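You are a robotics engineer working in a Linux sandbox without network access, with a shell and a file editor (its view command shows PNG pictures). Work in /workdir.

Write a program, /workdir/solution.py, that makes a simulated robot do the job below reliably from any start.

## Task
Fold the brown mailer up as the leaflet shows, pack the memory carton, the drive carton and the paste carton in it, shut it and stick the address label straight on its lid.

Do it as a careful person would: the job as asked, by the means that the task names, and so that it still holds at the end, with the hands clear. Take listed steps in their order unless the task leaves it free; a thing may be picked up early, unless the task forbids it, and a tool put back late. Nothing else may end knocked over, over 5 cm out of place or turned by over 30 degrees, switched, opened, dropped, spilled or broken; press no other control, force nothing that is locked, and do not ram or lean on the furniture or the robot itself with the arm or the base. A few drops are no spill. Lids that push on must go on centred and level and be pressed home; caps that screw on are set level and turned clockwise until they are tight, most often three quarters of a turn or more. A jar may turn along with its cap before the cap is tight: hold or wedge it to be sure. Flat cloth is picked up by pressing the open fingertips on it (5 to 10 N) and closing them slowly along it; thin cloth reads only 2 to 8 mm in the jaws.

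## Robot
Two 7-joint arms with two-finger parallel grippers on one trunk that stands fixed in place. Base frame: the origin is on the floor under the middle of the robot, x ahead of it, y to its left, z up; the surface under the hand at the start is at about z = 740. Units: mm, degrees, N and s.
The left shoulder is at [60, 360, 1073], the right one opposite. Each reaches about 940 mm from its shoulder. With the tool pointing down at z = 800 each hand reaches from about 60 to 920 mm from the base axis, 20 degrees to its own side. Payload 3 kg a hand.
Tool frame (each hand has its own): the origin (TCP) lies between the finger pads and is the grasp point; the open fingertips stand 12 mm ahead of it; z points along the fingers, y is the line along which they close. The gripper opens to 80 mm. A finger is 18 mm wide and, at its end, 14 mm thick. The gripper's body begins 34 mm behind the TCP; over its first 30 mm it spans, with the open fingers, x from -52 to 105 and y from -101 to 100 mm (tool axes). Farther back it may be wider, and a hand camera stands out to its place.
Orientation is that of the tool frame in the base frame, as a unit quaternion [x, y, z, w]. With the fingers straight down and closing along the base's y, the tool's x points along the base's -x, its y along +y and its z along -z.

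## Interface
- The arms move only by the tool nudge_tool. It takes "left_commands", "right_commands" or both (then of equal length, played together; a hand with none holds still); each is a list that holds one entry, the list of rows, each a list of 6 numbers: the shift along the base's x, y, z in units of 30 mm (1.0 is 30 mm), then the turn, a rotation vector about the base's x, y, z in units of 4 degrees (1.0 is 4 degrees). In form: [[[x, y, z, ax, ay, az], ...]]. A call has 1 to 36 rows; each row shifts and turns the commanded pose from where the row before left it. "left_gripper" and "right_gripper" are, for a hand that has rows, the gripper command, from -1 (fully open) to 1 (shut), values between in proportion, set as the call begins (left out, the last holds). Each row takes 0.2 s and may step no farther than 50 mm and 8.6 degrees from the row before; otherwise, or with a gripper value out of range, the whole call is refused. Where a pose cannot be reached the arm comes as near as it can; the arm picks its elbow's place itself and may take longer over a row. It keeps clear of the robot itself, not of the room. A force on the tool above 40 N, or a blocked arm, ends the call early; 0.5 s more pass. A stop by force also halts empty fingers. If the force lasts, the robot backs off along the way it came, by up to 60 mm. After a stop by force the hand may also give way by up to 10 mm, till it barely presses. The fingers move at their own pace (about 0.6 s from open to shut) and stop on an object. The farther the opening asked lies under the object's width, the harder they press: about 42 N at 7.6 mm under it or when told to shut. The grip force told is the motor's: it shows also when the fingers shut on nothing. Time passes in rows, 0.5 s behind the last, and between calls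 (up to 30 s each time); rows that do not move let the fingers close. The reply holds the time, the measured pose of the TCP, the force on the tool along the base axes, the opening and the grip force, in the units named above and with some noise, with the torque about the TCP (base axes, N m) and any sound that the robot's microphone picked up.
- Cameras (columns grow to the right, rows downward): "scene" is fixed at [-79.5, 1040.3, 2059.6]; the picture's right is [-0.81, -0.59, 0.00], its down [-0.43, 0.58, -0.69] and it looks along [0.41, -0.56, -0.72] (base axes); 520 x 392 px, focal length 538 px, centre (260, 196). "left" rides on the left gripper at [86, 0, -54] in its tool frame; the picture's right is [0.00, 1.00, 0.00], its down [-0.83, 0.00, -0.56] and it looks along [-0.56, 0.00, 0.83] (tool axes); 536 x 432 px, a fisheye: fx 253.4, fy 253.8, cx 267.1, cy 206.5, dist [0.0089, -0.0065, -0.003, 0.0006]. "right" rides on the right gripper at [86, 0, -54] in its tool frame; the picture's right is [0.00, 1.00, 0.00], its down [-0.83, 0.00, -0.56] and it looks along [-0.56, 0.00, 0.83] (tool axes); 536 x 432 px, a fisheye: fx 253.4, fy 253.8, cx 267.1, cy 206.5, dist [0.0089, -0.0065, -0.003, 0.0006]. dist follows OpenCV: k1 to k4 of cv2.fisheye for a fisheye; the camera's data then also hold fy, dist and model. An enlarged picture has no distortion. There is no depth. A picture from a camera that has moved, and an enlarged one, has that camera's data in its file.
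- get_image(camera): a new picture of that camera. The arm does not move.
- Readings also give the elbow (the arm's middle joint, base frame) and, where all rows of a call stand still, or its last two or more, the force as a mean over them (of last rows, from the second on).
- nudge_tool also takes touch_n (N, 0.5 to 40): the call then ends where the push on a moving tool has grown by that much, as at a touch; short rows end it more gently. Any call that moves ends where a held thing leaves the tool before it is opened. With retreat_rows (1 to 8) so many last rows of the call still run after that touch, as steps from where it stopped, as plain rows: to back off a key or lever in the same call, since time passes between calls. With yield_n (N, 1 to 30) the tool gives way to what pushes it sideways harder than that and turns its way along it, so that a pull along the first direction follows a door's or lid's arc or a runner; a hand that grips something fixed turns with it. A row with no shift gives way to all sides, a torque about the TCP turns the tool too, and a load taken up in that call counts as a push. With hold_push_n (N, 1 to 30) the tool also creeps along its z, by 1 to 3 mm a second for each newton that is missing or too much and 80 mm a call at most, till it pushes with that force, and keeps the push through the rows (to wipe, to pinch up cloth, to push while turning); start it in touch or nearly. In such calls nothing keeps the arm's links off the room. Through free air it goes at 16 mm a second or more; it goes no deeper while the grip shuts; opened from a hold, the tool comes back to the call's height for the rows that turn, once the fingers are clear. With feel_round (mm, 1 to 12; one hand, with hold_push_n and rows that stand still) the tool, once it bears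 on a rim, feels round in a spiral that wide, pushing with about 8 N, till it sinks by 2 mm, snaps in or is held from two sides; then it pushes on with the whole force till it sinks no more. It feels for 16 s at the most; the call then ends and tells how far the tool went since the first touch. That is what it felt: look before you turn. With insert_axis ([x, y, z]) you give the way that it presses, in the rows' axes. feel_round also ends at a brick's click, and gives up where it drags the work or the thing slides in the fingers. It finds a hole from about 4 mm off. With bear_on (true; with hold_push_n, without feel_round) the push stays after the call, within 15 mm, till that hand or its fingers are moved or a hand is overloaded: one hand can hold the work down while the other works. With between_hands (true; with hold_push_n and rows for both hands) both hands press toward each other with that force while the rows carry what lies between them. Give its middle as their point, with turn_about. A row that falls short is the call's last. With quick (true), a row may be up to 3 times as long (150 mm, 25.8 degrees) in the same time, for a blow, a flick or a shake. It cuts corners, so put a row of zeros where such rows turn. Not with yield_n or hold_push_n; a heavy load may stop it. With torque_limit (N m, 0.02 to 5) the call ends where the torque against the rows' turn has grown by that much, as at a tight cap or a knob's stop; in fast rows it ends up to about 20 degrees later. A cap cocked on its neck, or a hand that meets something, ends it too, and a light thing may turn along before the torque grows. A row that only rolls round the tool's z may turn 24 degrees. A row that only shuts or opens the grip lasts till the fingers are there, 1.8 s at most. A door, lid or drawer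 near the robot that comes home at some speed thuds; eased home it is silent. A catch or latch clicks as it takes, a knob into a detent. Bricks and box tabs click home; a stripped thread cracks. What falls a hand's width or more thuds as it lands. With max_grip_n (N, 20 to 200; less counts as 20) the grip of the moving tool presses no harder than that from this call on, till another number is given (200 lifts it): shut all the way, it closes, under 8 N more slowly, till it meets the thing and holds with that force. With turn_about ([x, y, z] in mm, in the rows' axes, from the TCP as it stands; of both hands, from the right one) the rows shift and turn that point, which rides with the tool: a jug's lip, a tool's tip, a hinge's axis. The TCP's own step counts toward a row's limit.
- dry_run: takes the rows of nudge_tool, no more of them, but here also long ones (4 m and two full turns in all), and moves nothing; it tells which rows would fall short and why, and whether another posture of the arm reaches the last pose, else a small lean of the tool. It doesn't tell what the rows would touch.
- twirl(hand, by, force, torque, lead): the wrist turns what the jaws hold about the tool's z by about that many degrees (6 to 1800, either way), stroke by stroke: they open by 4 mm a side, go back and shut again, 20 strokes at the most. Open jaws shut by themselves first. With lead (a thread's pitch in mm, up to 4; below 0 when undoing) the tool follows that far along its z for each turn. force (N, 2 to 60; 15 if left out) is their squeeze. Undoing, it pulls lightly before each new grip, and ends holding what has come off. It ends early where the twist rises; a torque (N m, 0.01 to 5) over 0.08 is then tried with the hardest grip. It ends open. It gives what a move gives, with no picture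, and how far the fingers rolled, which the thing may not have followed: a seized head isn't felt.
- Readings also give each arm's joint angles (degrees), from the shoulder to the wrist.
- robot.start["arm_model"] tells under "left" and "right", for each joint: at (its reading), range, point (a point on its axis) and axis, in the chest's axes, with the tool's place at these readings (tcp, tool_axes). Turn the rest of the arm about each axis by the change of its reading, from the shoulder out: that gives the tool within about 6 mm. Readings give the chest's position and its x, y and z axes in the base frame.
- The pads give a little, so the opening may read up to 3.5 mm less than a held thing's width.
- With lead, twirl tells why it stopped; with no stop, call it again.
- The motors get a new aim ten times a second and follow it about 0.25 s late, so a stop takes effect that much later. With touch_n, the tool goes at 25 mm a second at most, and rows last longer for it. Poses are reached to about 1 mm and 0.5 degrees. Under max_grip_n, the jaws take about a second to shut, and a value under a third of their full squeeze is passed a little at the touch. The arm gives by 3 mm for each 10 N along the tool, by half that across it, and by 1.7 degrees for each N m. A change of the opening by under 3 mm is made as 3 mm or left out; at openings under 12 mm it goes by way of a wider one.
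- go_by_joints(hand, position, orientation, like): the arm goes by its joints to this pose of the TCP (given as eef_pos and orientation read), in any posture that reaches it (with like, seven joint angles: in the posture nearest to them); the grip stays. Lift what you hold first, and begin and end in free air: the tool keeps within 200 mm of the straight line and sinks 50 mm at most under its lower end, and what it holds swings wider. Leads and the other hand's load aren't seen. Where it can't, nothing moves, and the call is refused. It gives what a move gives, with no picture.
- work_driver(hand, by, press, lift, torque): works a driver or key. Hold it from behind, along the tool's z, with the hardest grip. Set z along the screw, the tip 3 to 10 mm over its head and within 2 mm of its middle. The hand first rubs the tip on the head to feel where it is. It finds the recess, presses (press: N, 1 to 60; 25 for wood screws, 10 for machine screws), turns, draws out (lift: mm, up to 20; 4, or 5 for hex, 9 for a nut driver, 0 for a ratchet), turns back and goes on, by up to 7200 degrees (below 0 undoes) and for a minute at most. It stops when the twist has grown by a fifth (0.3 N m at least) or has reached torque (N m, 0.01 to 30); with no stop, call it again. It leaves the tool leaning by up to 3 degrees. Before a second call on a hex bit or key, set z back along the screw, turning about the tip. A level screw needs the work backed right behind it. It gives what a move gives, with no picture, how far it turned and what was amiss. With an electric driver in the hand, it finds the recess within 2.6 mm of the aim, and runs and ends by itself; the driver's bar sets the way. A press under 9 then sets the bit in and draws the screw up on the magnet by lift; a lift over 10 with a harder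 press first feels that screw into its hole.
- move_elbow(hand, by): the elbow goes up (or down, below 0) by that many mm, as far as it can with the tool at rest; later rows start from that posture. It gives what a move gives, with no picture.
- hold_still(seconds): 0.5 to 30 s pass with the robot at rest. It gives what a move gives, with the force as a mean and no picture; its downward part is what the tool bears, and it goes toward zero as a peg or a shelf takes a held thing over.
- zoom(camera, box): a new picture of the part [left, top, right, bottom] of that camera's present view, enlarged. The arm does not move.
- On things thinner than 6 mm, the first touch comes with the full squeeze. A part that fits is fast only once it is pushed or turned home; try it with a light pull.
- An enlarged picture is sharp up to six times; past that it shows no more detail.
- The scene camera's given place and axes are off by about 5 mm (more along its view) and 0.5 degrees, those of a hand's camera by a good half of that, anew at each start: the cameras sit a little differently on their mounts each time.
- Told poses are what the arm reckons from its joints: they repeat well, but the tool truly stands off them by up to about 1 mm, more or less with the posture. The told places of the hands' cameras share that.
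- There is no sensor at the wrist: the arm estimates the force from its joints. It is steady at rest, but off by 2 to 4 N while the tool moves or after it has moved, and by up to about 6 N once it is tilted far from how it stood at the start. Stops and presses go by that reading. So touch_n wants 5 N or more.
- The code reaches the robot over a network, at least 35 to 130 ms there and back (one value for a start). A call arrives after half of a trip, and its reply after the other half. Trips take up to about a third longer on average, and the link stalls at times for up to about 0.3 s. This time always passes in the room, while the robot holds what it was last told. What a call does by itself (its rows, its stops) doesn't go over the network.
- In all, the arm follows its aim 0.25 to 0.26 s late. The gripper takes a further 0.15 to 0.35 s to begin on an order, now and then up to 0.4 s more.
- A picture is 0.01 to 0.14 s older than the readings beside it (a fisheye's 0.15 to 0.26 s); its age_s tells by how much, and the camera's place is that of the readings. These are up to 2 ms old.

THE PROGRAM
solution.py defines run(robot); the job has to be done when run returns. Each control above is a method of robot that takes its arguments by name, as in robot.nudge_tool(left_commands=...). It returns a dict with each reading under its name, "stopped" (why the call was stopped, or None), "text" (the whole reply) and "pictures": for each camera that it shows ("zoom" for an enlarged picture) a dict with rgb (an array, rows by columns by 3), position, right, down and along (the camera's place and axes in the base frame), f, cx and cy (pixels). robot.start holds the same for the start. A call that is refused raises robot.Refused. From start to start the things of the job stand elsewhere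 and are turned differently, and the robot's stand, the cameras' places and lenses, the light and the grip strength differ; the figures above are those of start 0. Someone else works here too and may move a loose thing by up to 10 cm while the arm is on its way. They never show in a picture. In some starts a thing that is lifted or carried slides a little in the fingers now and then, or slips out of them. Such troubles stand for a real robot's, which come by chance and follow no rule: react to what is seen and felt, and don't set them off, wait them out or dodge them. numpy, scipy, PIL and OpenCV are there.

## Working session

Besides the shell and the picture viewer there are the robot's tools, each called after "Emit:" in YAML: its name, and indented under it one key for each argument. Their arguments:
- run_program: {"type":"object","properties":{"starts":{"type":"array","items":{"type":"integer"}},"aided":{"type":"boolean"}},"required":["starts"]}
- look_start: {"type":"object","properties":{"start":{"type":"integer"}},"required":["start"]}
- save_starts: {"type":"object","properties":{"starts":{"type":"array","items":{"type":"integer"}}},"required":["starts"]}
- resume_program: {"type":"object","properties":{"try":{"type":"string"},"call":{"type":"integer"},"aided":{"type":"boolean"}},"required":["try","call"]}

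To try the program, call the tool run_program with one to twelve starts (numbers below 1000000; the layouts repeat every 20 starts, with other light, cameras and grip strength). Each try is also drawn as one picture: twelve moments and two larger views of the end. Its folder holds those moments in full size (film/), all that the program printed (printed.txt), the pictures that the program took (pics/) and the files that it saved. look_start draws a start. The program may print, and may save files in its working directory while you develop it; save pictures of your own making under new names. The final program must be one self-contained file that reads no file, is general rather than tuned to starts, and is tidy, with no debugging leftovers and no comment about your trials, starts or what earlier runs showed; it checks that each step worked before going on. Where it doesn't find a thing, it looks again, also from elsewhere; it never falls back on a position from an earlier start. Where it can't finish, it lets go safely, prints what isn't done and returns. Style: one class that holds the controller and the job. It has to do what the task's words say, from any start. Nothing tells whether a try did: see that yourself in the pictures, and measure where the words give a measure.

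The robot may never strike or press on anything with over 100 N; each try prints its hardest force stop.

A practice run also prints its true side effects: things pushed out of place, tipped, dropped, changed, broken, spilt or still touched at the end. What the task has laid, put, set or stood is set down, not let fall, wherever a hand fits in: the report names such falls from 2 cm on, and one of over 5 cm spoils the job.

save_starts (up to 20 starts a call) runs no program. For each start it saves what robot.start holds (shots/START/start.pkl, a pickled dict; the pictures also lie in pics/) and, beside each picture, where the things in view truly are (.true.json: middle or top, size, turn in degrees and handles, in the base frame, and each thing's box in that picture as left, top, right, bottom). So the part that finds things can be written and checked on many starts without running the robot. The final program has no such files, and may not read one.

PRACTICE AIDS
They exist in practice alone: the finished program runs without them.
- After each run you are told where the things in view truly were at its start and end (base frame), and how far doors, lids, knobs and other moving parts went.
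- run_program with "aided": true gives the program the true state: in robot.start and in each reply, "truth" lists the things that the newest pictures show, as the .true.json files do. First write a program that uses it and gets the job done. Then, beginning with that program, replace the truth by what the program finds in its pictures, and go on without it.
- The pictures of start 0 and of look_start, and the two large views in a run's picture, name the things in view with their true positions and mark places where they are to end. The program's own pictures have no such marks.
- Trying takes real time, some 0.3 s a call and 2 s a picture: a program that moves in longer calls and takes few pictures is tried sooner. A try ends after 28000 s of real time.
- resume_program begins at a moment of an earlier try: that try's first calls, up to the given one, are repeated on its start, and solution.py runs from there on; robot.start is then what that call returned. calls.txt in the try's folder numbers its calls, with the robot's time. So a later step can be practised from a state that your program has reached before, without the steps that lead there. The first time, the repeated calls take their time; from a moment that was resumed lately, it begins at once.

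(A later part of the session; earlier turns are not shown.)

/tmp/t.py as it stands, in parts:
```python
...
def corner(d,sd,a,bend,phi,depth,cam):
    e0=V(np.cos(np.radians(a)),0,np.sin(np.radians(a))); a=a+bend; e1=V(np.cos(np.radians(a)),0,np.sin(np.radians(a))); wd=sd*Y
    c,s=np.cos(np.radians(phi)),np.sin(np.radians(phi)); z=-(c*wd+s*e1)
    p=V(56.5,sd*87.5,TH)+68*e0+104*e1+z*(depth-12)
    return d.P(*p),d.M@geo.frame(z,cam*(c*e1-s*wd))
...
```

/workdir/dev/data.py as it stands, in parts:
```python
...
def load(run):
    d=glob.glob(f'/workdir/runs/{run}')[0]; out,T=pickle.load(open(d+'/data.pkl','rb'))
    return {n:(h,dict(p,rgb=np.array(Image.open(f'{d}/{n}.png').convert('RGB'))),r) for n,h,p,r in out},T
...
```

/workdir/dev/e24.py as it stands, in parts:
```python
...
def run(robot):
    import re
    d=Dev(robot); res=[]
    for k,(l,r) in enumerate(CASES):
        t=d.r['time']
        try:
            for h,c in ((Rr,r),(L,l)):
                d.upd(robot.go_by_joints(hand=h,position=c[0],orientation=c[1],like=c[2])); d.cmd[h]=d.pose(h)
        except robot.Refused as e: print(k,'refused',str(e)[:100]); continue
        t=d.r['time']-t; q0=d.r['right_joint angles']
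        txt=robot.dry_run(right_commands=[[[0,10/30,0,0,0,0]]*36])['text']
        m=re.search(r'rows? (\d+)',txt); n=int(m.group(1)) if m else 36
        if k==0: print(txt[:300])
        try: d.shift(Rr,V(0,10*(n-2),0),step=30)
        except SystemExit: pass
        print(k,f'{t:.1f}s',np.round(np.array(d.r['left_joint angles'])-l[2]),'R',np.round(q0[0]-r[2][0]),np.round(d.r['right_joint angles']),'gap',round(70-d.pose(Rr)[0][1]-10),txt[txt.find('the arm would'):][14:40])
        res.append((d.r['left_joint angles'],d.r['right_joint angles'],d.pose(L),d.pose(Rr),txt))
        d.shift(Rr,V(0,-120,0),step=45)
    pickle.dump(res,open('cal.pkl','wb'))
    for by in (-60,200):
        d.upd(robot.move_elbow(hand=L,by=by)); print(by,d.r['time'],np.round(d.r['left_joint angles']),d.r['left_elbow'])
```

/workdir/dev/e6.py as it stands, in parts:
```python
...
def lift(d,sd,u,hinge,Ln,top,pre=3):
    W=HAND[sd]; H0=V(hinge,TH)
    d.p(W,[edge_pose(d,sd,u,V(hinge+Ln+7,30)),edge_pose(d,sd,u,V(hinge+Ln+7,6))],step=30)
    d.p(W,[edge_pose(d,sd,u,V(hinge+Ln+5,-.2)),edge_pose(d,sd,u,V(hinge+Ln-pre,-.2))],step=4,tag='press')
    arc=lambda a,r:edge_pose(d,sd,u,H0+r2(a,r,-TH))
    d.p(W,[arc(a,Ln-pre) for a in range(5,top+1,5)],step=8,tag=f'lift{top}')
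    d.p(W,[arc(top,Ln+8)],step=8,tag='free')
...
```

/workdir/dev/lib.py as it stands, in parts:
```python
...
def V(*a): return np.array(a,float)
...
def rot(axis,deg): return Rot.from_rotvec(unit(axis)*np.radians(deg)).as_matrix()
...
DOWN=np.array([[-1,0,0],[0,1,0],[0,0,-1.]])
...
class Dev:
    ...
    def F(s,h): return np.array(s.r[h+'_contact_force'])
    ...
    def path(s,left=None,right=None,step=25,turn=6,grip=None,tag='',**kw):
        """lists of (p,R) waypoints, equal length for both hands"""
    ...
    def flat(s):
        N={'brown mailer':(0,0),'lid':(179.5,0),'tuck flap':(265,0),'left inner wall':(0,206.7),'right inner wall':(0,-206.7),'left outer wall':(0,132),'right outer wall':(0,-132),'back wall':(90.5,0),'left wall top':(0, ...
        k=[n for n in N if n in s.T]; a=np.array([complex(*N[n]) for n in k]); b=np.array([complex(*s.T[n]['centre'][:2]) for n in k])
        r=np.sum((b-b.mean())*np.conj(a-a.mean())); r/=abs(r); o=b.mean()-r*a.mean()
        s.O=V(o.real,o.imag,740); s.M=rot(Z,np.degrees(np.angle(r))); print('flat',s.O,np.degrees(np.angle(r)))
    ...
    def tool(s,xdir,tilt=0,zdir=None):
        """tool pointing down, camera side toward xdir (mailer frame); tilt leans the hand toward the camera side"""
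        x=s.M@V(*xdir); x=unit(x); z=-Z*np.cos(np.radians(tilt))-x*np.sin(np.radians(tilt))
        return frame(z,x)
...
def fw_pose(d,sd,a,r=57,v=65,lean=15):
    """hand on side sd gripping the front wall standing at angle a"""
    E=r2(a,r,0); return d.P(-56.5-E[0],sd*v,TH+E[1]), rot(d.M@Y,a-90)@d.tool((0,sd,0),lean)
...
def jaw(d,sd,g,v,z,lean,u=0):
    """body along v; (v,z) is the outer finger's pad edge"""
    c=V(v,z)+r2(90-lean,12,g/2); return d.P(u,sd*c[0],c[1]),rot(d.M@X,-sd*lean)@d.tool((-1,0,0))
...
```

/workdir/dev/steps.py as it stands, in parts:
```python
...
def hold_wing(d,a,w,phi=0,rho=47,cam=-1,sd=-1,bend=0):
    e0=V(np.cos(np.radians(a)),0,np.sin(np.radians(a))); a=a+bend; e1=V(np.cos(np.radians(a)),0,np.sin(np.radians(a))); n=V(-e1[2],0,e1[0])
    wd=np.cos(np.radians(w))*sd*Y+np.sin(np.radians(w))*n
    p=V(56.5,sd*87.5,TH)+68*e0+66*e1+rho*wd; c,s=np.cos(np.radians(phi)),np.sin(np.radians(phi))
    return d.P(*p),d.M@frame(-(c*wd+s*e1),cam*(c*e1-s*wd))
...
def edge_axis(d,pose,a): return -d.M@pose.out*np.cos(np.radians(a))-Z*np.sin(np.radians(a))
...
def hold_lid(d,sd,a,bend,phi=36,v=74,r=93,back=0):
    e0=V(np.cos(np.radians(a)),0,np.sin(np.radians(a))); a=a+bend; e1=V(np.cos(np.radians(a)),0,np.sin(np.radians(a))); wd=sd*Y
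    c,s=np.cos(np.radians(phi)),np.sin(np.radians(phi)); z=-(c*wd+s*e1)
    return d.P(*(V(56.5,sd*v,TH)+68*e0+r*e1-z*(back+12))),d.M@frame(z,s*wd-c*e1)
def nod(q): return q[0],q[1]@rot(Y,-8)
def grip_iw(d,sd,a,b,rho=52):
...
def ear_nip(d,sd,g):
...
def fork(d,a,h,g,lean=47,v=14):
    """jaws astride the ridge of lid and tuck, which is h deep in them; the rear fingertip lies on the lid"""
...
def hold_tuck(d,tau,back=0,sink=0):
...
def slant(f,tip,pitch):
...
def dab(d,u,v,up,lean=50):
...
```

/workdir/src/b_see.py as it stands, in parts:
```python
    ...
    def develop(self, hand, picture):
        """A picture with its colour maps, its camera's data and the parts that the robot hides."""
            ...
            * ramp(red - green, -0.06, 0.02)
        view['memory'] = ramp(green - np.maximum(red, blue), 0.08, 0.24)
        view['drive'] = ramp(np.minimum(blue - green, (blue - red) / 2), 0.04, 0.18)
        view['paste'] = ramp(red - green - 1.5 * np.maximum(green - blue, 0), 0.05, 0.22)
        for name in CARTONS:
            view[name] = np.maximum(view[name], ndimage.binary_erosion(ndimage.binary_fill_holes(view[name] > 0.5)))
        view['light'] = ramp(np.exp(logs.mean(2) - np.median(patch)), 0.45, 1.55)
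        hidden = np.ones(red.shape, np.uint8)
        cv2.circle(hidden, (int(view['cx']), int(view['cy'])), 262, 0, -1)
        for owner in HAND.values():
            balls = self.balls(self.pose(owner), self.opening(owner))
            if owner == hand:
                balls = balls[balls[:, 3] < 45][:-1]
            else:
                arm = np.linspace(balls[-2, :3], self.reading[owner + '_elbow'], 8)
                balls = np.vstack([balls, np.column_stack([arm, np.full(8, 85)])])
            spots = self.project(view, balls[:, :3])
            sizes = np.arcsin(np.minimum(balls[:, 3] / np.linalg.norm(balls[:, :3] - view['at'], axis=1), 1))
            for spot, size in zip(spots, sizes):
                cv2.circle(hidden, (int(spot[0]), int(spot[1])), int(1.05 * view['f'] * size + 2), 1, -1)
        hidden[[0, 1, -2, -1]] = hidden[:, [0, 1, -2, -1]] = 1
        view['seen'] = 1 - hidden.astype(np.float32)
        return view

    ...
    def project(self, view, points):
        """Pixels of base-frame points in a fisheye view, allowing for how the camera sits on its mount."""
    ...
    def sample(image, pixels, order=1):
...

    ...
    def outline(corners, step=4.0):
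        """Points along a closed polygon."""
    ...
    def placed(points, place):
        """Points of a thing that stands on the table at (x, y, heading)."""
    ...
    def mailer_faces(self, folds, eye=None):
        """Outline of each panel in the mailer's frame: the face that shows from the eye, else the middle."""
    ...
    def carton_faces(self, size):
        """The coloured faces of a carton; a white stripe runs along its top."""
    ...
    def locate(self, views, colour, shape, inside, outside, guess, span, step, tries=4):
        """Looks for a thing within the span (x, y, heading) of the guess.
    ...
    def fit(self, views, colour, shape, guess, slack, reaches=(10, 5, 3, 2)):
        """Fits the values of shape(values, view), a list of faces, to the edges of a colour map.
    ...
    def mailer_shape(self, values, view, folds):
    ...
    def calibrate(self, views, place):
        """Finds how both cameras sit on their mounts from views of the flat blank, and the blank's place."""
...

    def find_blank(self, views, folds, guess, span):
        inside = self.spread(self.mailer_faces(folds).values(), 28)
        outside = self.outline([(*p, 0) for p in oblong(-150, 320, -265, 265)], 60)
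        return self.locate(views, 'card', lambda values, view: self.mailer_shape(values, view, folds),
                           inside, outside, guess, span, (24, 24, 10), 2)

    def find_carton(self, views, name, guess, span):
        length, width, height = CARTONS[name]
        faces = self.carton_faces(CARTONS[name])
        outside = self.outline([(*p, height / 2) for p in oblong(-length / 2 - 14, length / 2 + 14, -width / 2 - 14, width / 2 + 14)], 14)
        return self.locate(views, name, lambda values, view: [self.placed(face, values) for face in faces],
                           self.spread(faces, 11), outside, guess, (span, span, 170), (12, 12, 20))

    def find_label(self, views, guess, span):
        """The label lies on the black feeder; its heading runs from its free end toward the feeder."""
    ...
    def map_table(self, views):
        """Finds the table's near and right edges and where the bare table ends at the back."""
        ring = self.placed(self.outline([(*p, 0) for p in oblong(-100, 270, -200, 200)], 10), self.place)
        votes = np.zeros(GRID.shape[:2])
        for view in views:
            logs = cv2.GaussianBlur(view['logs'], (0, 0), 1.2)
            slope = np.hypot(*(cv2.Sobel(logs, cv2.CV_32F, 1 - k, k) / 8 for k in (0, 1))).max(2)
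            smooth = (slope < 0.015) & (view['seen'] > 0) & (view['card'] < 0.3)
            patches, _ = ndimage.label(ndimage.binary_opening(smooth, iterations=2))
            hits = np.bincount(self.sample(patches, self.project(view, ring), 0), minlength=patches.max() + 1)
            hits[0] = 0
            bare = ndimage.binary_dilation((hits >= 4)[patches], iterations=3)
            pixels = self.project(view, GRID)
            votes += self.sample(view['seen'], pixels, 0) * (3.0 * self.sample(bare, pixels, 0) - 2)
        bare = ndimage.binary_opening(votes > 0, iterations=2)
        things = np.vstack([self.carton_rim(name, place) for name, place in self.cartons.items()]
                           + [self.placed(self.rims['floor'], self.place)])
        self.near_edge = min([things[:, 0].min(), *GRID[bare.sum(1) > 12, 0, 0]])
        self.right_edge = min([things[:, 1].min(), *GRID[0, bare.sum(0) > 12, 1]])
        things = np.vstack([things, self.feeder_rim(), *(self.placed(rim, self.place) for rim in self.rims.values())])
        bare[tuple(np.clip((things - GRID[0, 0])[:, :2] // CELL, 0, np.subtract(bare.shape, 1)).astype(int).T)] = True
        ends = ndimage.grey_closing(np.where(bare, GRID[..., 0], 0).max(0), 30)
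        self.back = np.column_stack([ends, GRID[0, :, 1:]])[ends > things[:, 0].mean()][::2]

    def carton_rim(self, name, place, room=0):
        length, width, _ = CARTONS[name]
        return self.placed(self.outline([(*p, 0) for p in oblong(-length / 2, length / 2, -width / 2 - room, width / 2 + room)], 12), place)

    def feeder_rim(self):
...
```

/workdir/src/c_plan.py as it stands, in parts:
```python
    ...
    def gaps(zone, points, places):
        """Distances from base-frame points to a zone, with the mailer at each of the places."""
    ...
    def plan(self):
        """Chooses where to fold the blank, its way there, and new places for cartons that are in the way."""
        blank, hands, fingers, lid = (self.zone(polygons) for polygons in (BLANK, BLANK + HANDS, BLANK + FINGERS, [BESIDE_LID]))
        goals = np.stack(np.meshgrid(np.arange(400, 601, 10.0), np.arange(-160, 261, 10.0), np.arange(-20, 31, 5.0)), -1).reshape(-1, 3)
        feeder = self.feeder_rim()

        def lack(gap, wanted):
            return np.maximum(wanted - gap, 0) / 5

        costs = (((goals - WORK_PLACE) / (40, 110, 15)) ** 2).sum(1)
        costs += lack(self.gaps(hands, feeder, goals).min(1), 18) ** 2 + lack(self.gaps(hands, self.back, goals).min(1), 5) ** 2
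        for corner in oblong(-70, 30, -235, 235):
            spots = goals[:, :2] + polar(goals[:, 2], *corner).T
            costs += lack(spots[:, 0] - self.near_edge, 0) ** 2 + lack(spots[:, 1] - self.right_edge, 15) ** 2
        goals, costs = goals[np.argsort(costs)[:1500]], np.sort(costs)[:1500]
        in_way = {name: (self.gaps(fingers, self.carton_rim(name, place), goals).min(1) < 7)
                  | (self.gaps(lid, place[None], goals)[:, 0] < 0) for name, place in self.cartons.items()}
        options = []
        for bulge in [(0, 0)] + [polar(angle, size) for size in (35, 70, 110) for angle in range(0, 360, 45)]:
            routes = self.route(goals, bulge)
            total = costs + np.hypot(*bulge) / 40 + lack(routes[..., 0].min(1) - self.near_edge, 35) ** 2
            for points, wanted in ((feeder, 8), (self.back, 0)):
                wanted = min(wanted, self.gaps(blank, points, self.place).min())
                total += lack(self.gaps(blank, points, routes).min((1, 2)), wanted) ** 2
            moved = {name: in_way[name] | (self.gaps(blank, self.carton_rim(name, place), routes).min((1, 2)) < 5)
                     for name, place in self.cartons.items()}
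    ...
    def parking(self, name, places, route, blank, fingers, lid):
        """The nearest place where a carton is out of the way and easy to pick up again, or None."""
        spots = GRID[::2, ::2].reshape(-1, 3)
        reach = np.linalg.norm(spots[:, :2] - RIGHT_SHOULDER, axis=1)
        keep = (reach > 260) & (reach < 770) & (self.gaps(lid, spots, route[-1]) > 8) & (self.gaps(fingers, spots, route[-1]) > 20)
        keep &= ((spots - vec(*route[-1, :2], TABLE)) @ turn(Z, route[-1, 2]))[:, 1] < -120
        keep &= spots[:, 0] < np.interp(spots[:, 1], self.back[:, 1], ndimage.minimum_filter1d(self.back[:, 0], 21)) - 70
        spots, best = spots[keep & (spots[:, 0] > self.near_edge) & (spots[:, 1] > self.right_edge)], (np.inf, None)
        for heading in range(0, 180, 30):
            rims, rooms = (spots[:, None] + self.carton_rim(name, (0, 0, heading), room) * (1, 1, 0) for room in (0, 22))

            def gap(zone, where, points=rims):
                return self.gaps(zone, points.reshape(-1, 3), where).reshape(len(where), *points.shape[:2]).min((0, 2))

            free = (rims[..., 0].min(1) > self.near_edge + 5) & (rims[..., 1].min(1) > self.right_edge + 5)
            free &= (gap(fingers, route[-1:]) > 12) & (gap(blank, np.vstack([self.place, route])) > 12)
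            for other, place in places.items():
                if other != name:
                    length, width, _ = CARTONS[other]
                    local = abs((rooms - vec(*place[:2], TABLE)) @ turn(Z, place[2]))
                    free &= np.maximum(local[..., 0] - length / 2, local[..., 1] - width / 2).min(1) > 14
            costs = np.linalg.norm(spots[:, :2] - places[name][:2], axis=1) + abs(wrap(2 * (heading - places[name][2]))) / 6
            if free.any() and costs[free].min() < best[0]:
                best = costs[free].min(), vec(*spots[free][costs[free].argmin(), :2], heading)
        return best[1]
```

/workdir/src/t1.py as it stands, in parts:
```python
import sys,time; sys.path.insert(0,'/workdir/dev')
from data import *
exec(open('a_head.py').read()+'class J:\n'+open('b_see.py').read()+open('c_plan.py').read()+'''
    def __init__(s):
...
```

View /tmp/z.png

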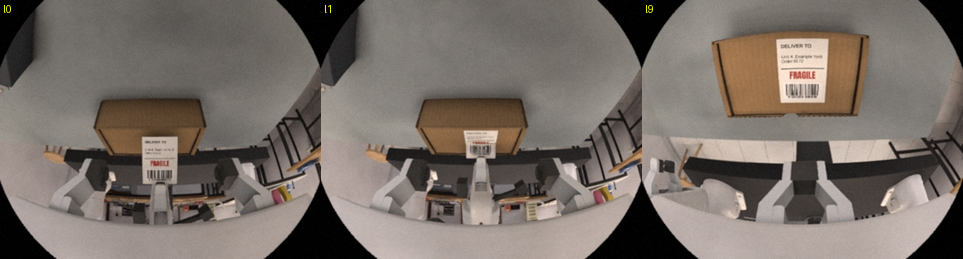

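```bash
cd /workdir/src; cat > a_head.py <<'EOF'
"""Folds the mailer, packs the three cartons, shuts the lid and sticks the address label on it.

Lengths are in mm and angles in degrees. A pose is (position, rotation matrix) in the base frame,
and a place is (x, y, heading) on the table. The mailer's frame has its origin on the table under
the middle of its floor, u toward the lid and v to the left. A side is 1 for left and -1 for right.
"""
import itertools

import cv2
import numpy as np
from scipy import ndimage
from scipy.spatial.transform import Rotation

LEFT, RIGHT = 'left', 'right'
HAND = {1: LEFT, -1: RIGHT}
SIDE = {LEFT: 1, RIGHT: -1}
X, Y, Z = np.eye(3)
TABLE = 740.0
TIP = 12.0
HALF = 1.35


def vec(*values):
    return np.array(values, float)


def unit(vector):
    return vector / np.linalg.norm(vector)


def turn(axis, degrees):
    return Rotation.from_rotvec(np.radians(degrees) * axis).as_matrix()


def polar(degrees, along=1.0, across=0.0):
    c, s = np.cos(np.radians(degrees)), np.sin(np.radians(degrees))
    return vec(along * c - across * s, along * s + across * c)


def bearing(vector):
    return np.degrees(np.arctan2(vector[1], vector[0]))


def rising(degrees):
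    """The direction that rises from +u by an angle."""
    return turn(-Y, degrees) @ X


def frame(z, x):
    z = unit(z)
    x = unit(x - z * (x @ z))
    return np.column_stack([x, np.cross(z, x), z])


def downward(camera, lean=0):
    """Fingers down and the camera toward a bearing; the hand leans toward its camera."""
    return turn(Z, camera) @ turn(Y, lean) @ frame(-Z, X)


def shifted(pose, shift):
    return pose[0] + shift, pose[1]


def ramp(values, low, high):
    return np.clip((values - low) / (high - low), 0, 1)


def wrap(degrees):
    return (degrees + 180) % 360 - 180


def oblong(u0, u1, v0, v1):
    return [(u0, v0), (u1, v0), (u1, v1), (u0, v1)]


def mirrored(corners, su, sv):
    return [(su * u, sv * v) for u, v in corners]


EAR = [(59, 95.2), (59, 145), (65, 148), (107, 148), (121, 124), (123.3, 95.2)]
WING = [(128, 87), (130, 100), (138, 115), (153, 132), (174, 147), (208, 147), (228, 87)]
TUCK = [(234, 83), (278, 83), (291, 76), (296.5, 63)]
FRONT = [(-56.5, 95.2), (-125.3, 95.2), (-125.3, 12), (-116, 5)]
# name: parent, a point of the crease, the crease's axis, outline on the flat blank
PANELS = {
    'floor': (None, None, None, oblong(-56.5, 56.5, -98, 98)),
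    'front': ('floor', (-56.5, 0), Y, FRONT + mirrored(FRONT, 1, -1)[::-1]),
    'back': ('floor', (56.5, 0), -Y, oblong(56.5, 124.5, -95.2, 95.2)),
    'lid': ('back', (124.5, 0), -Y, oblong(124.5, 234, -87, 87)),
    'tuck': ('lid', (234, 0), -Y, TUCK + mirrored(TUCK, 1, -1)[::-1]),
}
for _side, _name in HAND.items():
    PANELS.update({f'{_name} {part}': (parent, (0, _side * crease), _side * X, mirrored(corners, 1, _side))
                   for part, parent, crease, corners in (
                       ('front ear', 'front', 95.2, mirrored(EAR, -1, 1)),
                       ('back ear', 'back', 95.2, EAR),
                       ('wing', 'lid', 87, WING),
                       ('outer', 'floor', 98, oblong(-58.5, 58.5, 98, 166.3)),
                       ('top', f'{_name} outer', 166.3, oblong(-54.5, 54.5, 166.3, 173.1)),
                       ('inner', f'{_name} top', 173.1, [(-54, 173.1), (54, 173.1), (51, 240.5), (-51, 240.5)]))})
# How a flat flap on the left is lifted by its edge: the point of its crease, the bearing and distance of the
# edge from there, the bearing of the camera, the hand's lean, and how far it moves aside after the first lift.
FLAPS = {
    'front': ((-56.5, 22), 180, 69, 90, 10, 58),
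    'back ear': ((86, 95.2), 90, 53.3, 90, 8, 0),
    'wing': ((191, 87), 90, 60, 90, 8, 0),
    'inner': ((0, 169.7), 90, 70.8, 180, 0, 0),
}
LID_HINGE = vec(56.5, 0, 69.35)
LID_LENGTH = 109.5
FORK_LEAN = 52
# name: size, its v in the box, and the roll that keeps the outer finger off the wall
CARTONS = {'memory': ((85, 46, 16), 43, 6), 'drive': ((98, 40, 16), -46, -6), 'paste': ((90, 28, 17), -3, 0)}
LABEL_HEIGHT = 75.0
LABEL_V = -18.0
LABEL_PITCH = 50

CELL = 5.0
GRID = np.stack(np.meshgrid(np.arange(100, 1100, CELL), np.arange(-650, 750, CELL), [TABLE], indexing='ij'), axis=-1)[:, :, 0]
RIGHT_SHOULDER = vec(60, -360)
REACH = 775
WORK_PLACE = vec(485, 40, 0)
# In the mailer's frame: the blank, where the hands' bodies and the fingers come down to the height of the
# feeder and of a carton, and where the box and its upright lid keep a hand from a carton.
BLANK = [panel[3] for panel in PANELS.values()]
HANDS = [oblong(-200, 190, -200, 198), oblong(-200, 104, -275, 272), oblong(-110, 56, -362, 362)]
FINGERS = [oblong(70, 102, -176, 0), oblong(175, 207, -175, 0), oblong(-14, 14, -278, 0)]
BESIDE_BOX = [oblong(-20, 130, -258, 0), oblong(-130, 0, -210, 0)]


class MailerJob:
    def __init__(self, robot):
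        self.robot = robot
        self.reading = dict(robot.start)
        self.aim = {hand: self.pose(hand) for hand in SIDE}
        self.mounts = {hand: np.zeros(6) for hand in SIDE}
        self.rims = {name: self.outline([(*corner, HALF) for corner in panel[3]]) for name, panel in PANELS.items()}
        self.clicks = 0
        self.place = None
        self.folds = dict.fromkeys(PANELS, 0.0)
        self.holder = self.held_by = self.anchor = None
        self.cartons = {}
        self.carried = None
        self.label = None
        self.near_edge = self.right_edge = self.back = None
        self.work_place = None

    # ---- Controller ----

    def call(self, control, **arguments):
        try:
            reply = getattr(self.robot, control)(**arguments)
        except self.robot.Refused as refusal:
            raise RuntimeError(f'{control} was refused: {refusal}') from None
        self.reading.update(reply)
        self.clicks += reply['text'].partition('heard:')[2].partition('\n')[0].count('click')
        return reply

    def pose(self, hand):
        return vec(*self.reading[hand + '_eef_pos']), Rotation.from_quat(self.reading[hand + '_orientation']).as_matrix()

    def opening(self, hand):
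        return self.reading[hand + '_grip_width']

    def force(self, hand):
        return vec(*self.reading[hand + '_contact_force'])

    @staticmethod
    def rows(poses, step, spin):
        """Rows that lead through the poses, none longer than the step or turning more than the spin."""
        rows = []
        for (start, before), (end, after) in zip(poses, poses[1:]):
            shift, twist = end - start, Rotation.from_matrix(after @ before.T).as_rotvec(degrees=True)
            count = max(1, int(np.ceil(max(np.linalg.norm(shift) / step, np.linalg.norm(twist) / spin) - 1e-6)))
            rows += [np.r_[shift / 30 / count, twist / 4 / count].tolist()] * count
        return rows

    def play(self, paths, step=25, spin=6, grips=None, **options):
        """Takes each hand through its poses. Gives what ended that early, or None."""
        rows = {hand: self.rows([self.aim[hand], *poses], step, spin) for hand, poses in paths.items()}
        count = max(len(entry) for entry in rows.values())
        options.update({hand + '_gripper': float(1 - opening / 40) for hand, opening in (grips or {}).items() if opening is not None})
        for first in range(0, count, 36):
            for hand, entry in rows.items():
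                options[hand + '_commands'] = [(entry + [[0.0] * 6] * count)[first:min(first + 36, count)]]
            reply = self.call('nudge_tool', **options)
            if reply['stopped']:
                break
        trouble = reply['stopped']
        for hand, poses in paths.items():
            position, rotation = self.pose(hand)
            off = np.linalg.norm(position - poses[-1][0])
            skew = np.degrees(Rotation.from_matrix(rotation @ poses[-1][1].T).magnitude())
            astray = np.linalg.norm(self.force(hand)) < 5 and (off > 2.5 or skew > 2)
            short = 'short by' in reply['text']
            self.aim[hand] = (position, rotation) if reply['stopped'] or short or astray else poses[-1]
            if short and (off > 8 or skew > 6):
                trouble = trouble or f'the {hand} arm falls short'
        return trouble

    def move(self, hand, poses, step=25, spin=6, grip=None, **options):
        trouble = self.play({hand: poses}, step, spin, {hand: grip}, **options)
        if trouble:
            raise RuntimeError(trouble)

    def shift(self, hand, shift, step=35):
        self.move(hand, [shifted(self.aim[hand], shift)], step)

    def grip(self, hand, opening, rows=2, **options):
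        self.move(hand, [self.aim[hand]] * rows, grip=opening, **options)

    def wait(self, seconds):
        self.call('hold_still', seconds=seconds)

    def winding(self, hand, pose):
        """The way to a pose that turns the camera round the side on which the wrist has room."""
        start, middle = self.aim[hand], 95 * SIDE[hand]
        change = wrap(bearing(pose[1][:, 0]) - middle) - wrap(bearing(start[1][:, 0]) - middle)
        return [((start[0] + pose[0]) / 2, turn(Z, change / 2) @ start[1]), pose] if abs(change) > 150 else [pose]

    def hop(self, hand, pose, height=100, grip=None, step=25):
        """Goes up, across with the fingertips at that height or more, and down to a pose."""
        def lifted(low):
            return shifted(low, Z * max(TABLE + TIP + height - low[0][2], 0))

        if self.aim[hand][0][2] < TABLE + TIP + height - 1:
            self.move(hand, [lifted(self.aim[hand])], 45)
        self.move(hand, self.winding(hand, lifted(pose)), 48, 8.5, grip)
        if pose[0][2] < TABLE + TIP + height - 1:
            self.move(hand, [pose], step)

    def push(self, hand, axis, force, poses):
        """Goes through the poses, one a row, keeping up a push along the axis. Gives the push at the end."""
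        self.call('nudge_tool', **{hand + '_commands': [self.rows(poses, 50, 8.6)]}, hold_push_n=force, insert_axis=axis.tolist())
        pushing = -self.force(hand) @ axis
        self.aim[hand] = self.pose(hand)[0] + axis * max(pushing, 0) * 0.35, poses[-1][1]
        return pushing

    def press_down(self, hand, force, rows=8):
        return self.push(hand, -Z, force, [self.aim[hand]] * rows)

    def swing(self, hand, pose, like):
        """Goes to a pose by the joints, into the posture nearest to the given angles."""
        reply = self.call('go_by_joints', hand=hand, position=pose[0].tolist(),
                          orientation=Rotation.from_matrix(pose[1]).as_quat().tolist(), like=like)
        self.aim[hand] = self.pose(hand)
        if reply['stopped']:
            raise RuntimeError(reply['stopped'])

    def picture(self, hand):
        """A view from a hand's camera, taken once the arm has settled."""
        self.wait(0.5)
        return self.develop(hand, self.call('get_image', camera=hand)['pictures'][hand])

EOF
python - <<'EOF'
import re
s=open('b_see.py').read()
# table edges by straight lines, carton sizes through the new table
old=s[s.index("        bare = ndimage.binary_opening(votes > 0, iterations=2)"):s.index("        things = np.vstack([things, self.feeder_rim()")]
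new='''        bare = ndimage.binary_opening(votes > 0, iterations=2)
        things = np.vstack([self.carton_rim(name, place) for name, place in self.cartons.items()]
                           + [self.placed(self.rims['floor'], self.place)])
        self.near_edge, self.right_edge = (self.table_edge(views, things.min(0), axis) for axis in (0, 1))
'''
s=s.replace(old,new)
s=s.replace('''    def carton_rim(self''','''    def table_edge(self, views, corner, axis):
        """The first straight edge that crosses an axis, going down that axis from a point on the table."""
        down, across = np.eye(3)[axis], np.eye(3)[1 - axis]
        lines = vec(*corner[:2], TABLE) - np.arange(-5, 200, 2.5)[:, None, None] * down + np.linspace(0, 550, 60)[:, None] * across
        marks = counts = 0
        for view in views:
            inner, outer = (self.project(view, lines + k * down) for k in (5, -5))
            seen = self.sample(view['seen'], inner, 0) * self.sample(view['seen'], outer, 0) * (self.sample(view['card'], inner, 0) < 0.3)
            contrast = np.max([abs(self.sample(logs, inner) - self.sample(logs, outer)) for logs in view['logs'].transpose(2, 0, 1)], axis=0)
            marks, counts = marks + (seen * ramp(contrast, 0.02, 0.08)).sum(1), counts + seen.sum(1)
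        return lines[np.argmax(marks / np.maximum(counts, 30) > 0.6), 0, axis] - 5

    def carton_rim(self''')
s=s.replace("length, width, height = CARTONS[name]\n        faces = self.carton_faces(CARTONS[name])","length, width, height = CARTONS[name][0]\n        faces = self.carton_faces(CARTONS[name][0])")
s=s.replace("length, width, _ = CARTONS[name]\n","length, width, _ = CARTONS[name][0]\n")
old=s[s.index("    def find_blank("):s.index("    def find_carton(")]
new='''    def find_mailer(self, views, guess, span):
        faces = self.mailer_faces(self.folds).values()
        low, high = np.vstack(list(faces)).min(0) - 25, np.vstack(list(faces)).max(0) + 25
        outside = self.outline([(*p, 0) for p in oblong(low[0], high[0], low[1], high[1])], 60)
        return self.locate(views, 'card', lambda values, view: self.mailer_shape(values, view, self.folds),
                           self.spread(faces, 28), outside, guess, span, (24, 24, 10), 2)

    def silhouette(self, view, place, folds):
        filled = np.zeros(view['seen'].shape, np.uint8)
        for face in self.mailer_shape(place, view, folds):
            cv2.fillPoly(filled, [np.round(self.project(view, face) * 8).astype(np.int32)], 1, shift=3)
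        return filled

    def overlap(self, views, place):
        """How well the mailer at a place covers the card that the views show near it, from 0 to 1."""
        shared = either = 0
        for view in views:
            filled = self.silhouette(view, place, self.folds)
            near = cv2.dilate(filled, np.ones((31, 31), np.uint8)) * view['seen']
            card = np.maximum(view['card'], filled * np.max([view[name] for name in CARTONS], axis=0)) > 0.4
            shared += (near * (card & (filled > 0))).sum()
            either += (near * (card | (filled > 0))).sum()
        return shared / max(either, 2000)

    def scan(self, views, names):
        """The angles of the named folds, in coarse steps, at which the mailer's silhouette covers the card best."""
        gains = [(np.minimum(view['card'], 0.8) - 0.4) * view['seen'] for view in views]

        def score(angles):
            folds = {**self.folds, **dict(zip(names, angles))}
            return sum((self.silhouette(view, self.place, folds) * gain).sum() for view, gain in zip(views, gains)) \\
                - 0.5 * sum(abs(folds[name] - self.folds[name]) for name in names)

        expected = tuple(self.folds[name] for name in names)
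        return dict(zip(names, max([expected, *itertools.product(range(0, 121, 12), repeat=len(names))], key=score)))

    def look(self, *hands, folds=()):
        """Updates the mailer's place and the named folds from new pictures. Gives how far it was from its last place."""
        views, before = [self.picture(hand) for hand in hands], self.place

        def shape(values, view):
            return self.mailer_shape(values, view, {**self.folds, **dict(zip(folds, values[3:]))})

        self.place = self.fit(views, 'card', lambda values, view: shape(values[:3], view), before, (6, 6, 3))[0]
        if self.overlap(views, self.place) < 0.8:
            self.place = max(self.place, self.find_mailer(views, before, (125, 125, 40))[0], key=lambda place: self.overlap(views, place))
        if folds:
            self.folds.update(self.scan(views, folds))
            values = self.fit(views, 'card', shape, [*self.place, *(self.folds[name] for name in folds)], [4, 4, 2] + [8] * len(folds))[0]
            self.place = values[:3]
            self.folds.update(zip(folds, values[3:]))
        if self.overlap(views, self.place) < 0.65:
            self.place = before
            raise RuntimeError('the mailer is not seen')
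        if self.holder:
            self.hold(self.holder, self.held_by)
        return self.distance(before, self.place)

    @staticmethod
    def distance(place, other):
        return np.hypot(*(place - other)[:2]) + 1.5 * abs(wrap(place[2] - other[2]))

'''
s=s.replace(old,new)
open('b_see.py','w').write(s)
s=open('c_plan.py').read()
s=s.replace("[BESIDE_LID]","BESIDE_BOX").replace("length, width, _ = CARTONS[other]\n","length, width, _ = CARTONS[other][0]\n")
s=s.replace("for corner in oblong(-70, 30, -235, 235):","for corner in oblong(-40, 30, -240, 240) + oblong(-90, 30, -100, 100):")
s=s.replace("| (self.gaps(lid, place[None], goals)[:, 0] < 0) for","| (self.gaps(lid, place[None], goals)[:, 0] < 0)\n                  | (np.linalg.norm(place[:2] - RIGHT_SHOULDER) > REACH) for")
s=s.replace("(reach < 770)","(reach < REACH - 10)")
open('c_plan.py','w').write(s)
EOF
cat > d_job.py <<'EOF'

    # ---- Poses on the mailer ----

    def tcp(self, point, rotation):
        return self.placed(vec(*point), self.place), turn(Z, self.place[2]) @ rotation

    def tip(self, point, rotation):
        return self.tcp(vec(*point) - TIP * rotation[:, 2], rotation)

    def along(self, direction):
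        return turn(Z, self.place[2]) @ direction

    def local(self, point):
        return (point - vec(*self.place[:2], TABLE)) @ turn(Z, self.place[2])

    def pin_pose(self, u, v, lean, height):
        return self.tip((u, v, 2 * HALF + polar(lean, 9)[1] + height), downward(np.sign(v) * 90, lean))

    def flap_pose(self, flap, side, angle, under=0, gap=0, up=0):
        """The shut fingertips at the free edge of a flap that stands at an angle, or so far under that edge."""
        (u, v), outward, length, camera, lean, aside = FLAPS[flap]
        narrow = outward == camera
        edge = polar(angle, length, -HALF) - polar(max(angle, 90 if narrow else 105), under)
        u, v = vec(u, v + (aside if under else 0)) + polar(outward, edge[0] + gap + (8 if narrow else 12.5))
        return self.tip((u, side * v, HALF + edge[1] + up), downward(side * camera, np.interp(angle, (50, 100), (0, lean))))

    def flap_axis(self, flap, side, angle):
        """From the free edge of a flap toward its crease."""
        flat, up = polar(angle)
        return -self.along(vec(*polar(side * FLAPS[flap][1], flat), up))

    def front_pose(self, side, angle, radius=57):
        out, up = polar(angle, radius)
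        return self.tcp((-56.5 - out, side * 65, HALF + up), turn(Y, angle - 90) @ downward(side * 90, 15))

    def ear_pose(self, side, angle, height=40):
        """One finger of the half-open hand behind a front ear."""
        out, back = polar(angle, 38, -HALF)
        return self.tip((back - 84.5 + np.interp(angle, (75, 105), (-18, 0)), side * (104 + out), height), downward(side * 90, 12))

    def wing_grip(self, back, wing, bend=0, radius=47):
        """The jaws on the right wing, by which the back wall is first raised."""
        lid = rising(back + bend)
        flat, up = polar(wing)
        out = -flat * Y + up * rising(back + bend + 90)
        return self.tcp(vec(56.5, -87.5, HALF) + 68 * rising(back) + 66 * lid + radius * out, frame(-out, -lid))

    def corner_pose(self, side, back, lid, away=0, slant=36, v=74, radius=93):
        """The jaws on a side edge of the lid."""
        up = rising(back + lid)
        c, s = polar(slant)
        fingers = -(c * side * Y + s * up)
        return self.tip(vec(56.5, side * v, HALF) + 68 * rising(back) + radius * up - away * fingers, frame(fingers, s * side * Y - c * up))

    def inner_grip(self, side, outer, inner, radius=52):
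        """The jaws on an inner wall, given its slope and that of its outer wall."""
        v, z = vec(98, HALF) + polar(outer, 68.3) + polar(outer + (inner - outer) / 4, 6.8) + polar(inner, radius)
        return self.tcp((0, side * v, z), turn(X, side * (inner - 90)) @ downward(180, -8))

    def straddle_pose(self, side, opening, v, z, lean):
        """The jaws over a side wall, with the edge of the outer pad at (v, z)."""
        v, z = vec(v, z) + polar(90 - lean, TIP, opening / 2)
        return self.tcp((-6, side * v, z), turn(X, -side * lean) @ downward(180, -8))

    def wing_pose(self, side, angle, radius=38, gap=0):
        """The shut fingers lie behind a wing of the upright lid."""
        rotation = frame(vec(0, *polar(15, -1)) * (1, side, 1), -Z)
        normal, out = vec(*polar(side * angle), 0), vec(*polar(side * (angle + 90)), 0)
        gap += HALF + 9 * abs(rotation[:, 0] @ normal) + 14 * abs(rotation[:, 1] @ normal)
        return self.tip(LID_HINGE + (0, side * 87, 66) + radius * out + gap * normal, rotation)

    def tuck_grip(self, tuck, away=0, sink=0):
        """The right jaws on the side edge of the tuck flap of the upright lid."""
        position, rotation = self.corner_pose(-1, 90, 0, away, 15, 68, 151)
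        ridge, bend = self.placed(LID_HINGE + LID_LENGTH * Z, self.place), turn(self.along(-Y), tuck)
        return ridge + bend @ (position - ridge) - sink * Z, bend @ rotation

    def tuck_pose(self, tuck, gap=0):
        """The front finger of the forked left hand lies on the tuck flap of the upright lid."""
        rotation, normal = turn(Y, FORK_LEAN) @ downward(90), rising(tuck)
        gap += HALF + 9 * abs(rotation[:, 0] @ normal) + 7 * abs(rotation[:, 1] @ normal)
        return self.tip(LID_HINGE + (0, 14, LID_LENGTH) + 43 * rising(90 + tuck) + gap * normal + 39 * rotation[:, 1], rotation)

    def fork_pose(self, lid, opening, lean=None, reach=61.7):
        """The jaws astride the ridge of lid and tuck; the rear fingertip lies on the lid, so far from the ridge."""
        rotation = turn(Y, FORK_LEAN - lid if lean is None else lean) @ downward(90)
        point = LID_HINGE + 14 * Y + (LID_LENGTH - reach) * rising(90 + lid) + HALF * rising(lid)
        return self.tip(point - opening / 2 * rotation[:, 1], rotation)

    # ---- Holding the mailer ----

    def planar(self, hand):
        position, rotation = self.pose(hand)
        return vec(*(position + TIP * rotation[:, 2])[:2], bearing(rotation[:, 1]))

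    def hold(self, hand, by):
        self.holder, self.held_by, self.anchor = hand, by, (self.planar(hand), self.place)

    def follow(self):
        """The mailer goes where the hand that holds it goes."""
        (then, place), now = self.anchor, self.planar(self.holder)
        change = wrap(now[2] - then[2])
        self.place = vec(*(now[:2] + polar(change, *(place - then)[:2])), wrap(place[2] + change))

    def hover(self, hand, pose, height, grip, folds=()):
        """Hops to pose() and looks at the mailer from there, again and again if it has been moved."""
        for _ in range(4):
            self.hop(hand, pose(), height, grip)
            if self.look(hand, folds=folds) < 12:
                return
            if self.held_by == 'pin':
                break
        raise RuntimeError('the mailer has moved')

    def away(self, hand, height=180):
        """Takes a hand to its side of the mailer, from where it sees all of it."""
        heading = np.clip(self.place[2], -30, 30)
        position = self.placed(vec(60, SIDE[hand] * 255, height), (*self.place[:2], heading))
        self.hop(hand, (position, downward(heading + SIDE[hand] * 90)), height - 70)

    def bear(self, hand):
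        """Sets the push of a pinning hand to 25 N."""
        self.shift(hand, (self.force(hand) - 25 * Z) * (0.4, 0.4, 0.36), 3)

    def pin(self, hand, u, v, lean):
        """Holds the blank down with both fingertips."""
        self.move(hand, [self.pin_pose(u, v, lean, 4)], 30)
        self.move(hand, [self.pin_pose(u, v, lean, -9)], 4)
        self.bear(hand)
        self.hold(hand, 'pin')

    def put_pin(self, hand, u, v, lean):
        self.hover(hand, lambda: self.pin_pose(u, v, lean, 100), 100, 80)
        self.pin(hand, u, v, lean)

    def renew_hold(self):
        """A force stop makes both hands give way."""
        if self.held_by == 'pin' and self.force(self.holder)[2] < 15:
            self.aim[self.holder] = self.pose(self.holder)
            self.bear(self.holder)
            self.bear(self.holder)

    def release(self, away=70):
        hand = self.holder
        if self.held_by == 'pin':
            self.follow()
            self.move(hand, [(self.pose(hand)[0] + away * Z, self.aim[hand][1])], 35)
        else:
            self.grip(hand, 44)
            self.shift(hand, -away * self.aim[hand][1][:, 2])
        self.holder = self.held_by = None

    def clamp(self, hand, what):
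        self.grip(hand, 0)
        if not 1.2 < self.opening(hand) < 7:
            raise RuntimeError(f'the {what} is not in the jaws')

    # ---- Folding ----

    def loosen(self, hand, flap, side, force):
        """Pushes on the edge of a flat flap and lifts it, so that it stays open by a finger's width."""
        def pose(angle=0, gap=0, up=0):
            return self.flap_pose(flap, side, angle, 0, gap, up)

        self.move(hand, [pose(0, -14, 6)], 30)
        self.move(hand, [pose(0, -14)], 3)
        level = self.pose(hand)[0][2] - pose(up=2 * HALF)[0][2]
        self.move(hand, [pose(0, -14, 6), pose(0, 6, 6)], 10)
        for _ in range(4):
            self.renew_hold()
            low, pushing = pose(0, 6, level + 0.65), 0
            if not self.play({hand: [shifted(low, 2 * Z), low, low]}, 8):
                error = self.pose(hand)[0][2] - low[0][2]
                if abs(error) > 0.8:
                    self.shift(hand, -error / 2 * Z)
                self.push(hand, self.flap_axis(flap, side, 0), force, [low] * 7)
                self.follow()
            if not self.reading['stopped']:
                pushing = self.push(hand, self.flap_axis(flap, side, 20), force,
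                                    [pose(angle) for angle in (0, 1.5, 4, 7, 10, 14, 18, 22, 26, 30, 34, 38, 42, 42, 42)])
                self.follow()
            height = self.local(self.pose(hand)[0])[2] - 8
            clear = self.pose(hand)[0] - 7 * self.flap_axis(flap, side, 0) + 3 * Z, self.aim[hand][1]
            self.move(hand, [clear, pose(0, 0, 0.8 * height + 4), pose(0, 7, 0.4 * height + 4)])
            self.aim[hand] = self.pose(hand)[0], self.aim[hand][1]
            self.follow()
            if pushing > 3.5:
                return level
        raise RuntimeError(f'the {flap} does not come up')

    def bend(self, hand, flap, side, level, top, dwell, press=0):
        """Gets under a loosened flap and bends it far enough over for it to spring back to where it should stand."""
        def pose(angle, under=11, gap=0, up=0):
            return self.flap_pose(flap, side, angle, under, gap, up)

        low = pose(0, 0.01, 5, level + 2.5)
        self.move(hand, [low], 20)
        self.push(hand, self.flap_axis(flap, side, 0), 8, [low] * 8)
        self.push(hand, self.flap_axis(flap, side, 10), 8, [pose(angle, 10) for angle in (9, 12, 16, 21, 27, 33, 39, 45, 51, 57)])
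        if self.reading['stopped']:
            raise RuntimeError(self.reading['stopped'])
        self.follow()
        self.move(hand, [pose(angle) for angle in (*range(70, top, 8), top)], 13)
        if press:
            self.push(hand, self.flap_axis(flap, side, 60), press, [self.aim[hand]] * 16)
        self.wait(dwell)
        self.move(hand, [pose(angle) for angle in np.linspace(top, top / 2, 4)[1:]] + [pose(top / 2, 1, 12, 15)], 28)
        self.follow()

    def lift_flap(self, flap, side, force, top, dwell):
        hand, name = HAND[side], f'{HAND[side]} {flap}'
        self.renew_hold()
        self.hover(hand, lambda: self.flap_pose(flap, side, 0, 0, -14, 100), 100, 0, [name])
        level = self.loosen(hand, flap, side, force) if self.folds[name] < 10 else 0
        self.bend(hand, flap, side, level, top, dwell)
        self.folds[name] = 0.56 * top

    def check_fold(self, hand, name, least):
        self.away(hand)
        self.look(hand, folds=[name])
        if self.folds[name] < least:
            raise RuntimeError(f'the {name} is not folded')

    def raise_front(self):
        if self.folds['front'] > 70:
            return
        worker, holder = (LEFT, RIGHT) if self.place[2] < -20 else (RIGHT, LEFT)
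        side = SIDE[worker] if abs(self.place[2]) < 90 else SIDE[holder]
        for _ in range(3):
            self.play({holder: self.winding(holder, self.pin_pose(60, -side * 38, 20, 90)),
                       worker: self.winding(worker, self.flap_pose('front', side, 0, 0, -14, 100))}, 48, 8.5, {holder: 80, worker: 0})
            if self.look(LEFT, RIGHT) < 12:
                break
        self.pin(holder, 60, -side * 38, 20)
        if self.look(worker) > 12:
            raise RuntimeError('the mailer has moved')
        level = self.loosen(worker, 'front', side, 10) if self.folds['front'] < 10 else 0
        self.release(10)
        self.pin(holder, 120, -side * 42, 18)
        self.bend(worker, 'front', side, level, 134, 3, 26)
        self.folds['front'] = 86
        self.release(100)
        self.away(holder)
        self.check_fold(worker, 'front', 70)

    def take_front(self, side):
        hand = HAND[side]
        if self.holder == hand:
            return
        if self.holder:
            self.release()
        self.away(HAND[-side])
        self.hover(hand, lambda: self.front_pose(side, 86, 125), 110, 44)
        self.move(hand, [self.front_pose(side, 86)])
        self.clamp(hand, 'front wall')
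        self.folds['front'] = 86
        self.hold(hand, 'front')

    def carry_blank(self, route):
        """Slides the blank by its front wall."""
        self.take_front(-1)
        position, rotation = self.aim[RIGHT]
        poses = [(self.placed(self.local(position), place) + Z, turn(Z, place[2] - self.place[2]) @ rotation) for place in route]
        self.move(RIGHT, poses[:-1] + [shifted(poses[-1], -Z)], 12, 4)
        self.follow()

    def fold_front_ear(self, side):
        hand, name = HAND[side], f'{HAND[side]} front ear'
        self.take_front(-side)
        self.hover(hand, lambda: self.ear_pose(side, -32, 100), 100, 50)
        self.move(hand, [self.ear_pose(side, -32)], 30)
        self.move(hand, [self.ear_pose(side, angle) for angle in range(-10, 125, 12)], 20)
        self.move(hand, [self.tip((-51.3, side * 69, 40), turn(Y, -3) @ downward(side * 90, 12))] * 3, 8, grip=20)
        self.wait(3)
        self.move(hand, [self.ear_pose(side, angle) for angle in (122, 100, 85)] + [self.ear_pose(side, 85, 90)], 20, grip=50)
        self.folds[name] = 87
        self.check_fold(hand, name, 60)

    def pin_beside(self, side, u):
        """The hand on one side pins the lid's root while the other one works."""
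        if (self.holder, self.held_by) != (HAND[side], 'pin'):
            if self.holder:
                self.release()
            self.away(HAND[-side])
            self.put_pin(HAND[side], u, side * 58, 10)

    def fold_back_ear(self, side):
        self.pin_beside(-side, 100 if side > 0 else 135)
        self.lift_flap('back ear', side, 9, 150, 3)
        self.check_fold(HAND[side], f'{HAND[side]} back ear', 60)

    def raise_back(self):
        """Creases the back wall by way of the right wing, and ends with the right hand holding the lid upright."""
        if self.folds['back'] > 25:
            return
        if self.folds['right wing'] < 40:
            self.pin_beside(1, 135)
            self.lift_flap('wing', -1, 9, 105, 2)
            self.check_fold(RIGHT, 'right wing', 40)
            self.release()
        self.put_pin(LEFT, 0, 200, 5)
        self.hover(RIGHT, lambda: self.wing_grip(0, 62, radius=95), 100, 44)
        self.move(RIGHT, [self.wing_grip(0, 62)], 20)
        self.clamp(RIGHT, 'wing')
        self.move(RIGHT, [self.wing_grip(back, np.interp(back, (0, 80), (62, 0)), min(5, back / 2))
                          for back in (5, 10, 15, 20, 28, 36, 44, 52, 60, 68, 76, 84, 91)], 25, 8.5)
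        self.wait(3)
        self.move(RIGHT, [self.wing_grip(back, np.interp(back, (44, 85), (25, 0)), 2) for back in range(84, 43, -8)], 28, 8.5)
        self.folds.update({'back': 42, 'right wing': 24})
        self.grip(RIGHT, 76, 3)
        self.move(RIGHT, [self.corner_pose(-1, 42, 2, 0, 15, 124, 76), self.corner_pose(-1, 42, 2, 0, 34, 104, 88),
                          self.corner_pose(-1, 42, 2)], 20, 8)
        self.stand_lid()
        self.release(100)
        self.hold(RIGHT, 'lid')

    def stand_lid(self):
        """Takes the corner of the slanting lid, brings the back wall upright and stands it on the table."""
        self.clamp(RIGHT, 'lid')
        self.move(RIGHT, [self.corner_pose(-1, back, np.interp(back, (42, 60), (2, 10)))
                          for back in np.linspace(self.folds['back'], 88, 7)[1:]], 25, 8.5)
        self.press_down(RIGHT, 9)
        self.folds.update({'back': 88, 'lid': 10, 'right wing': 2})

    def take_lid(self, side):
        """The hand on one side takes the lid's corner, if need be from the other hand."""
        hand, other = HAND[side], self.holder
        if other == hand:
            return
        back, lid = (87, 8) if other else (self.folds['back'], self.folds['lid'])
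        self.hover(hand, lambda: self.corner_pose(side, back, lid, 70), 150, 50 if back > 75 else 76)
        self.move(hand, [self.corner_pose(side, back, lid)], 20)
        if back < 75:
            self.stand_lid()
        else:
            self.clamp(hand, 'lid')
            if other:
                self.grip(other, 44)
            self.move(hand, [self.corner_pose(side, 89, 1)], 5)
            self.press_down(hand, 9)
            self.folds.update(back=90, lid=0)
        self.hold(hand, 'lid')
        if other:
            behind = self.corner_pose(-side, 89, 1, v=122, radius=74)
            spread = shifted(behind, self.along(40 * X))
            self.move(other, [self.corner_pose(-side, 89, 1, v=105, radius=100), behind, spread, spread, spread], 15)
            self.move(other, [behind, self.corner_pose(-side, 89, 1, 60, v=122, radius=74)])

    def crease_wall(self, side):
        """Raises a side wall by its inner wall, which leaves both standing half way."""
        hand = HAND[side]
        if self.folds[f'{hand} inner'] < 35:
            self.lift_flap('inner', side, 8, 112, 1)
        self.move(hand, [self.straddle_pose(side, 45, 230, 90, 22)], 30, grip=45)
        self.move(hand, [self.straddle_pose(side, 45, 205, 24, 22), self.inner_grip(side, 2, 66)], 15)
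        self.grip(hand, 20)
        self.clamp(hand, 'inner wall')
        self.move(hand, [self.inner_grip(side, *slopes) for slopes in
                         ((12, 74), (24, 82), (35, 90), (50, 99), (60, 104), (70, 109), (80, 113), (90, 116))], 12)
        self.wait(3.5)
        self.move(hand, [self.inner_grip(side, *slopes) for slopes in ((75, 108), (60, 100), (50, 95))], 15)
        self.folds.update({f'{hand} outer': 46, f'{hand} inner': 46})
        self.grip(hand, 58, 3)
        self.move(hand, [self.inner_grip(side, 50, 95, 100)])

    def seat_wall(self, side):
        """Pinches the doubled wall and presses it down till its tabs click into the floor."""
        hand = HAND[side]
        self.play({hand: [self.straddle_pose(side, 9, 99.4, 33, 0)] * 4}, grips={hand: 0})
        self.press_down(hand, 20, 7)
        self.aim[hand] = seated = self.pose(hand)
        self.play({hand: [shifted(seated, -6 * Z)] + [shifted(seated, -9 * Z)] * 4}, grips={hand: 12.5})
        self.aim[hand] = self.pose(hand)
        self.play({hand: [self.aim[hand]] * 3}, grips={hand: 30})
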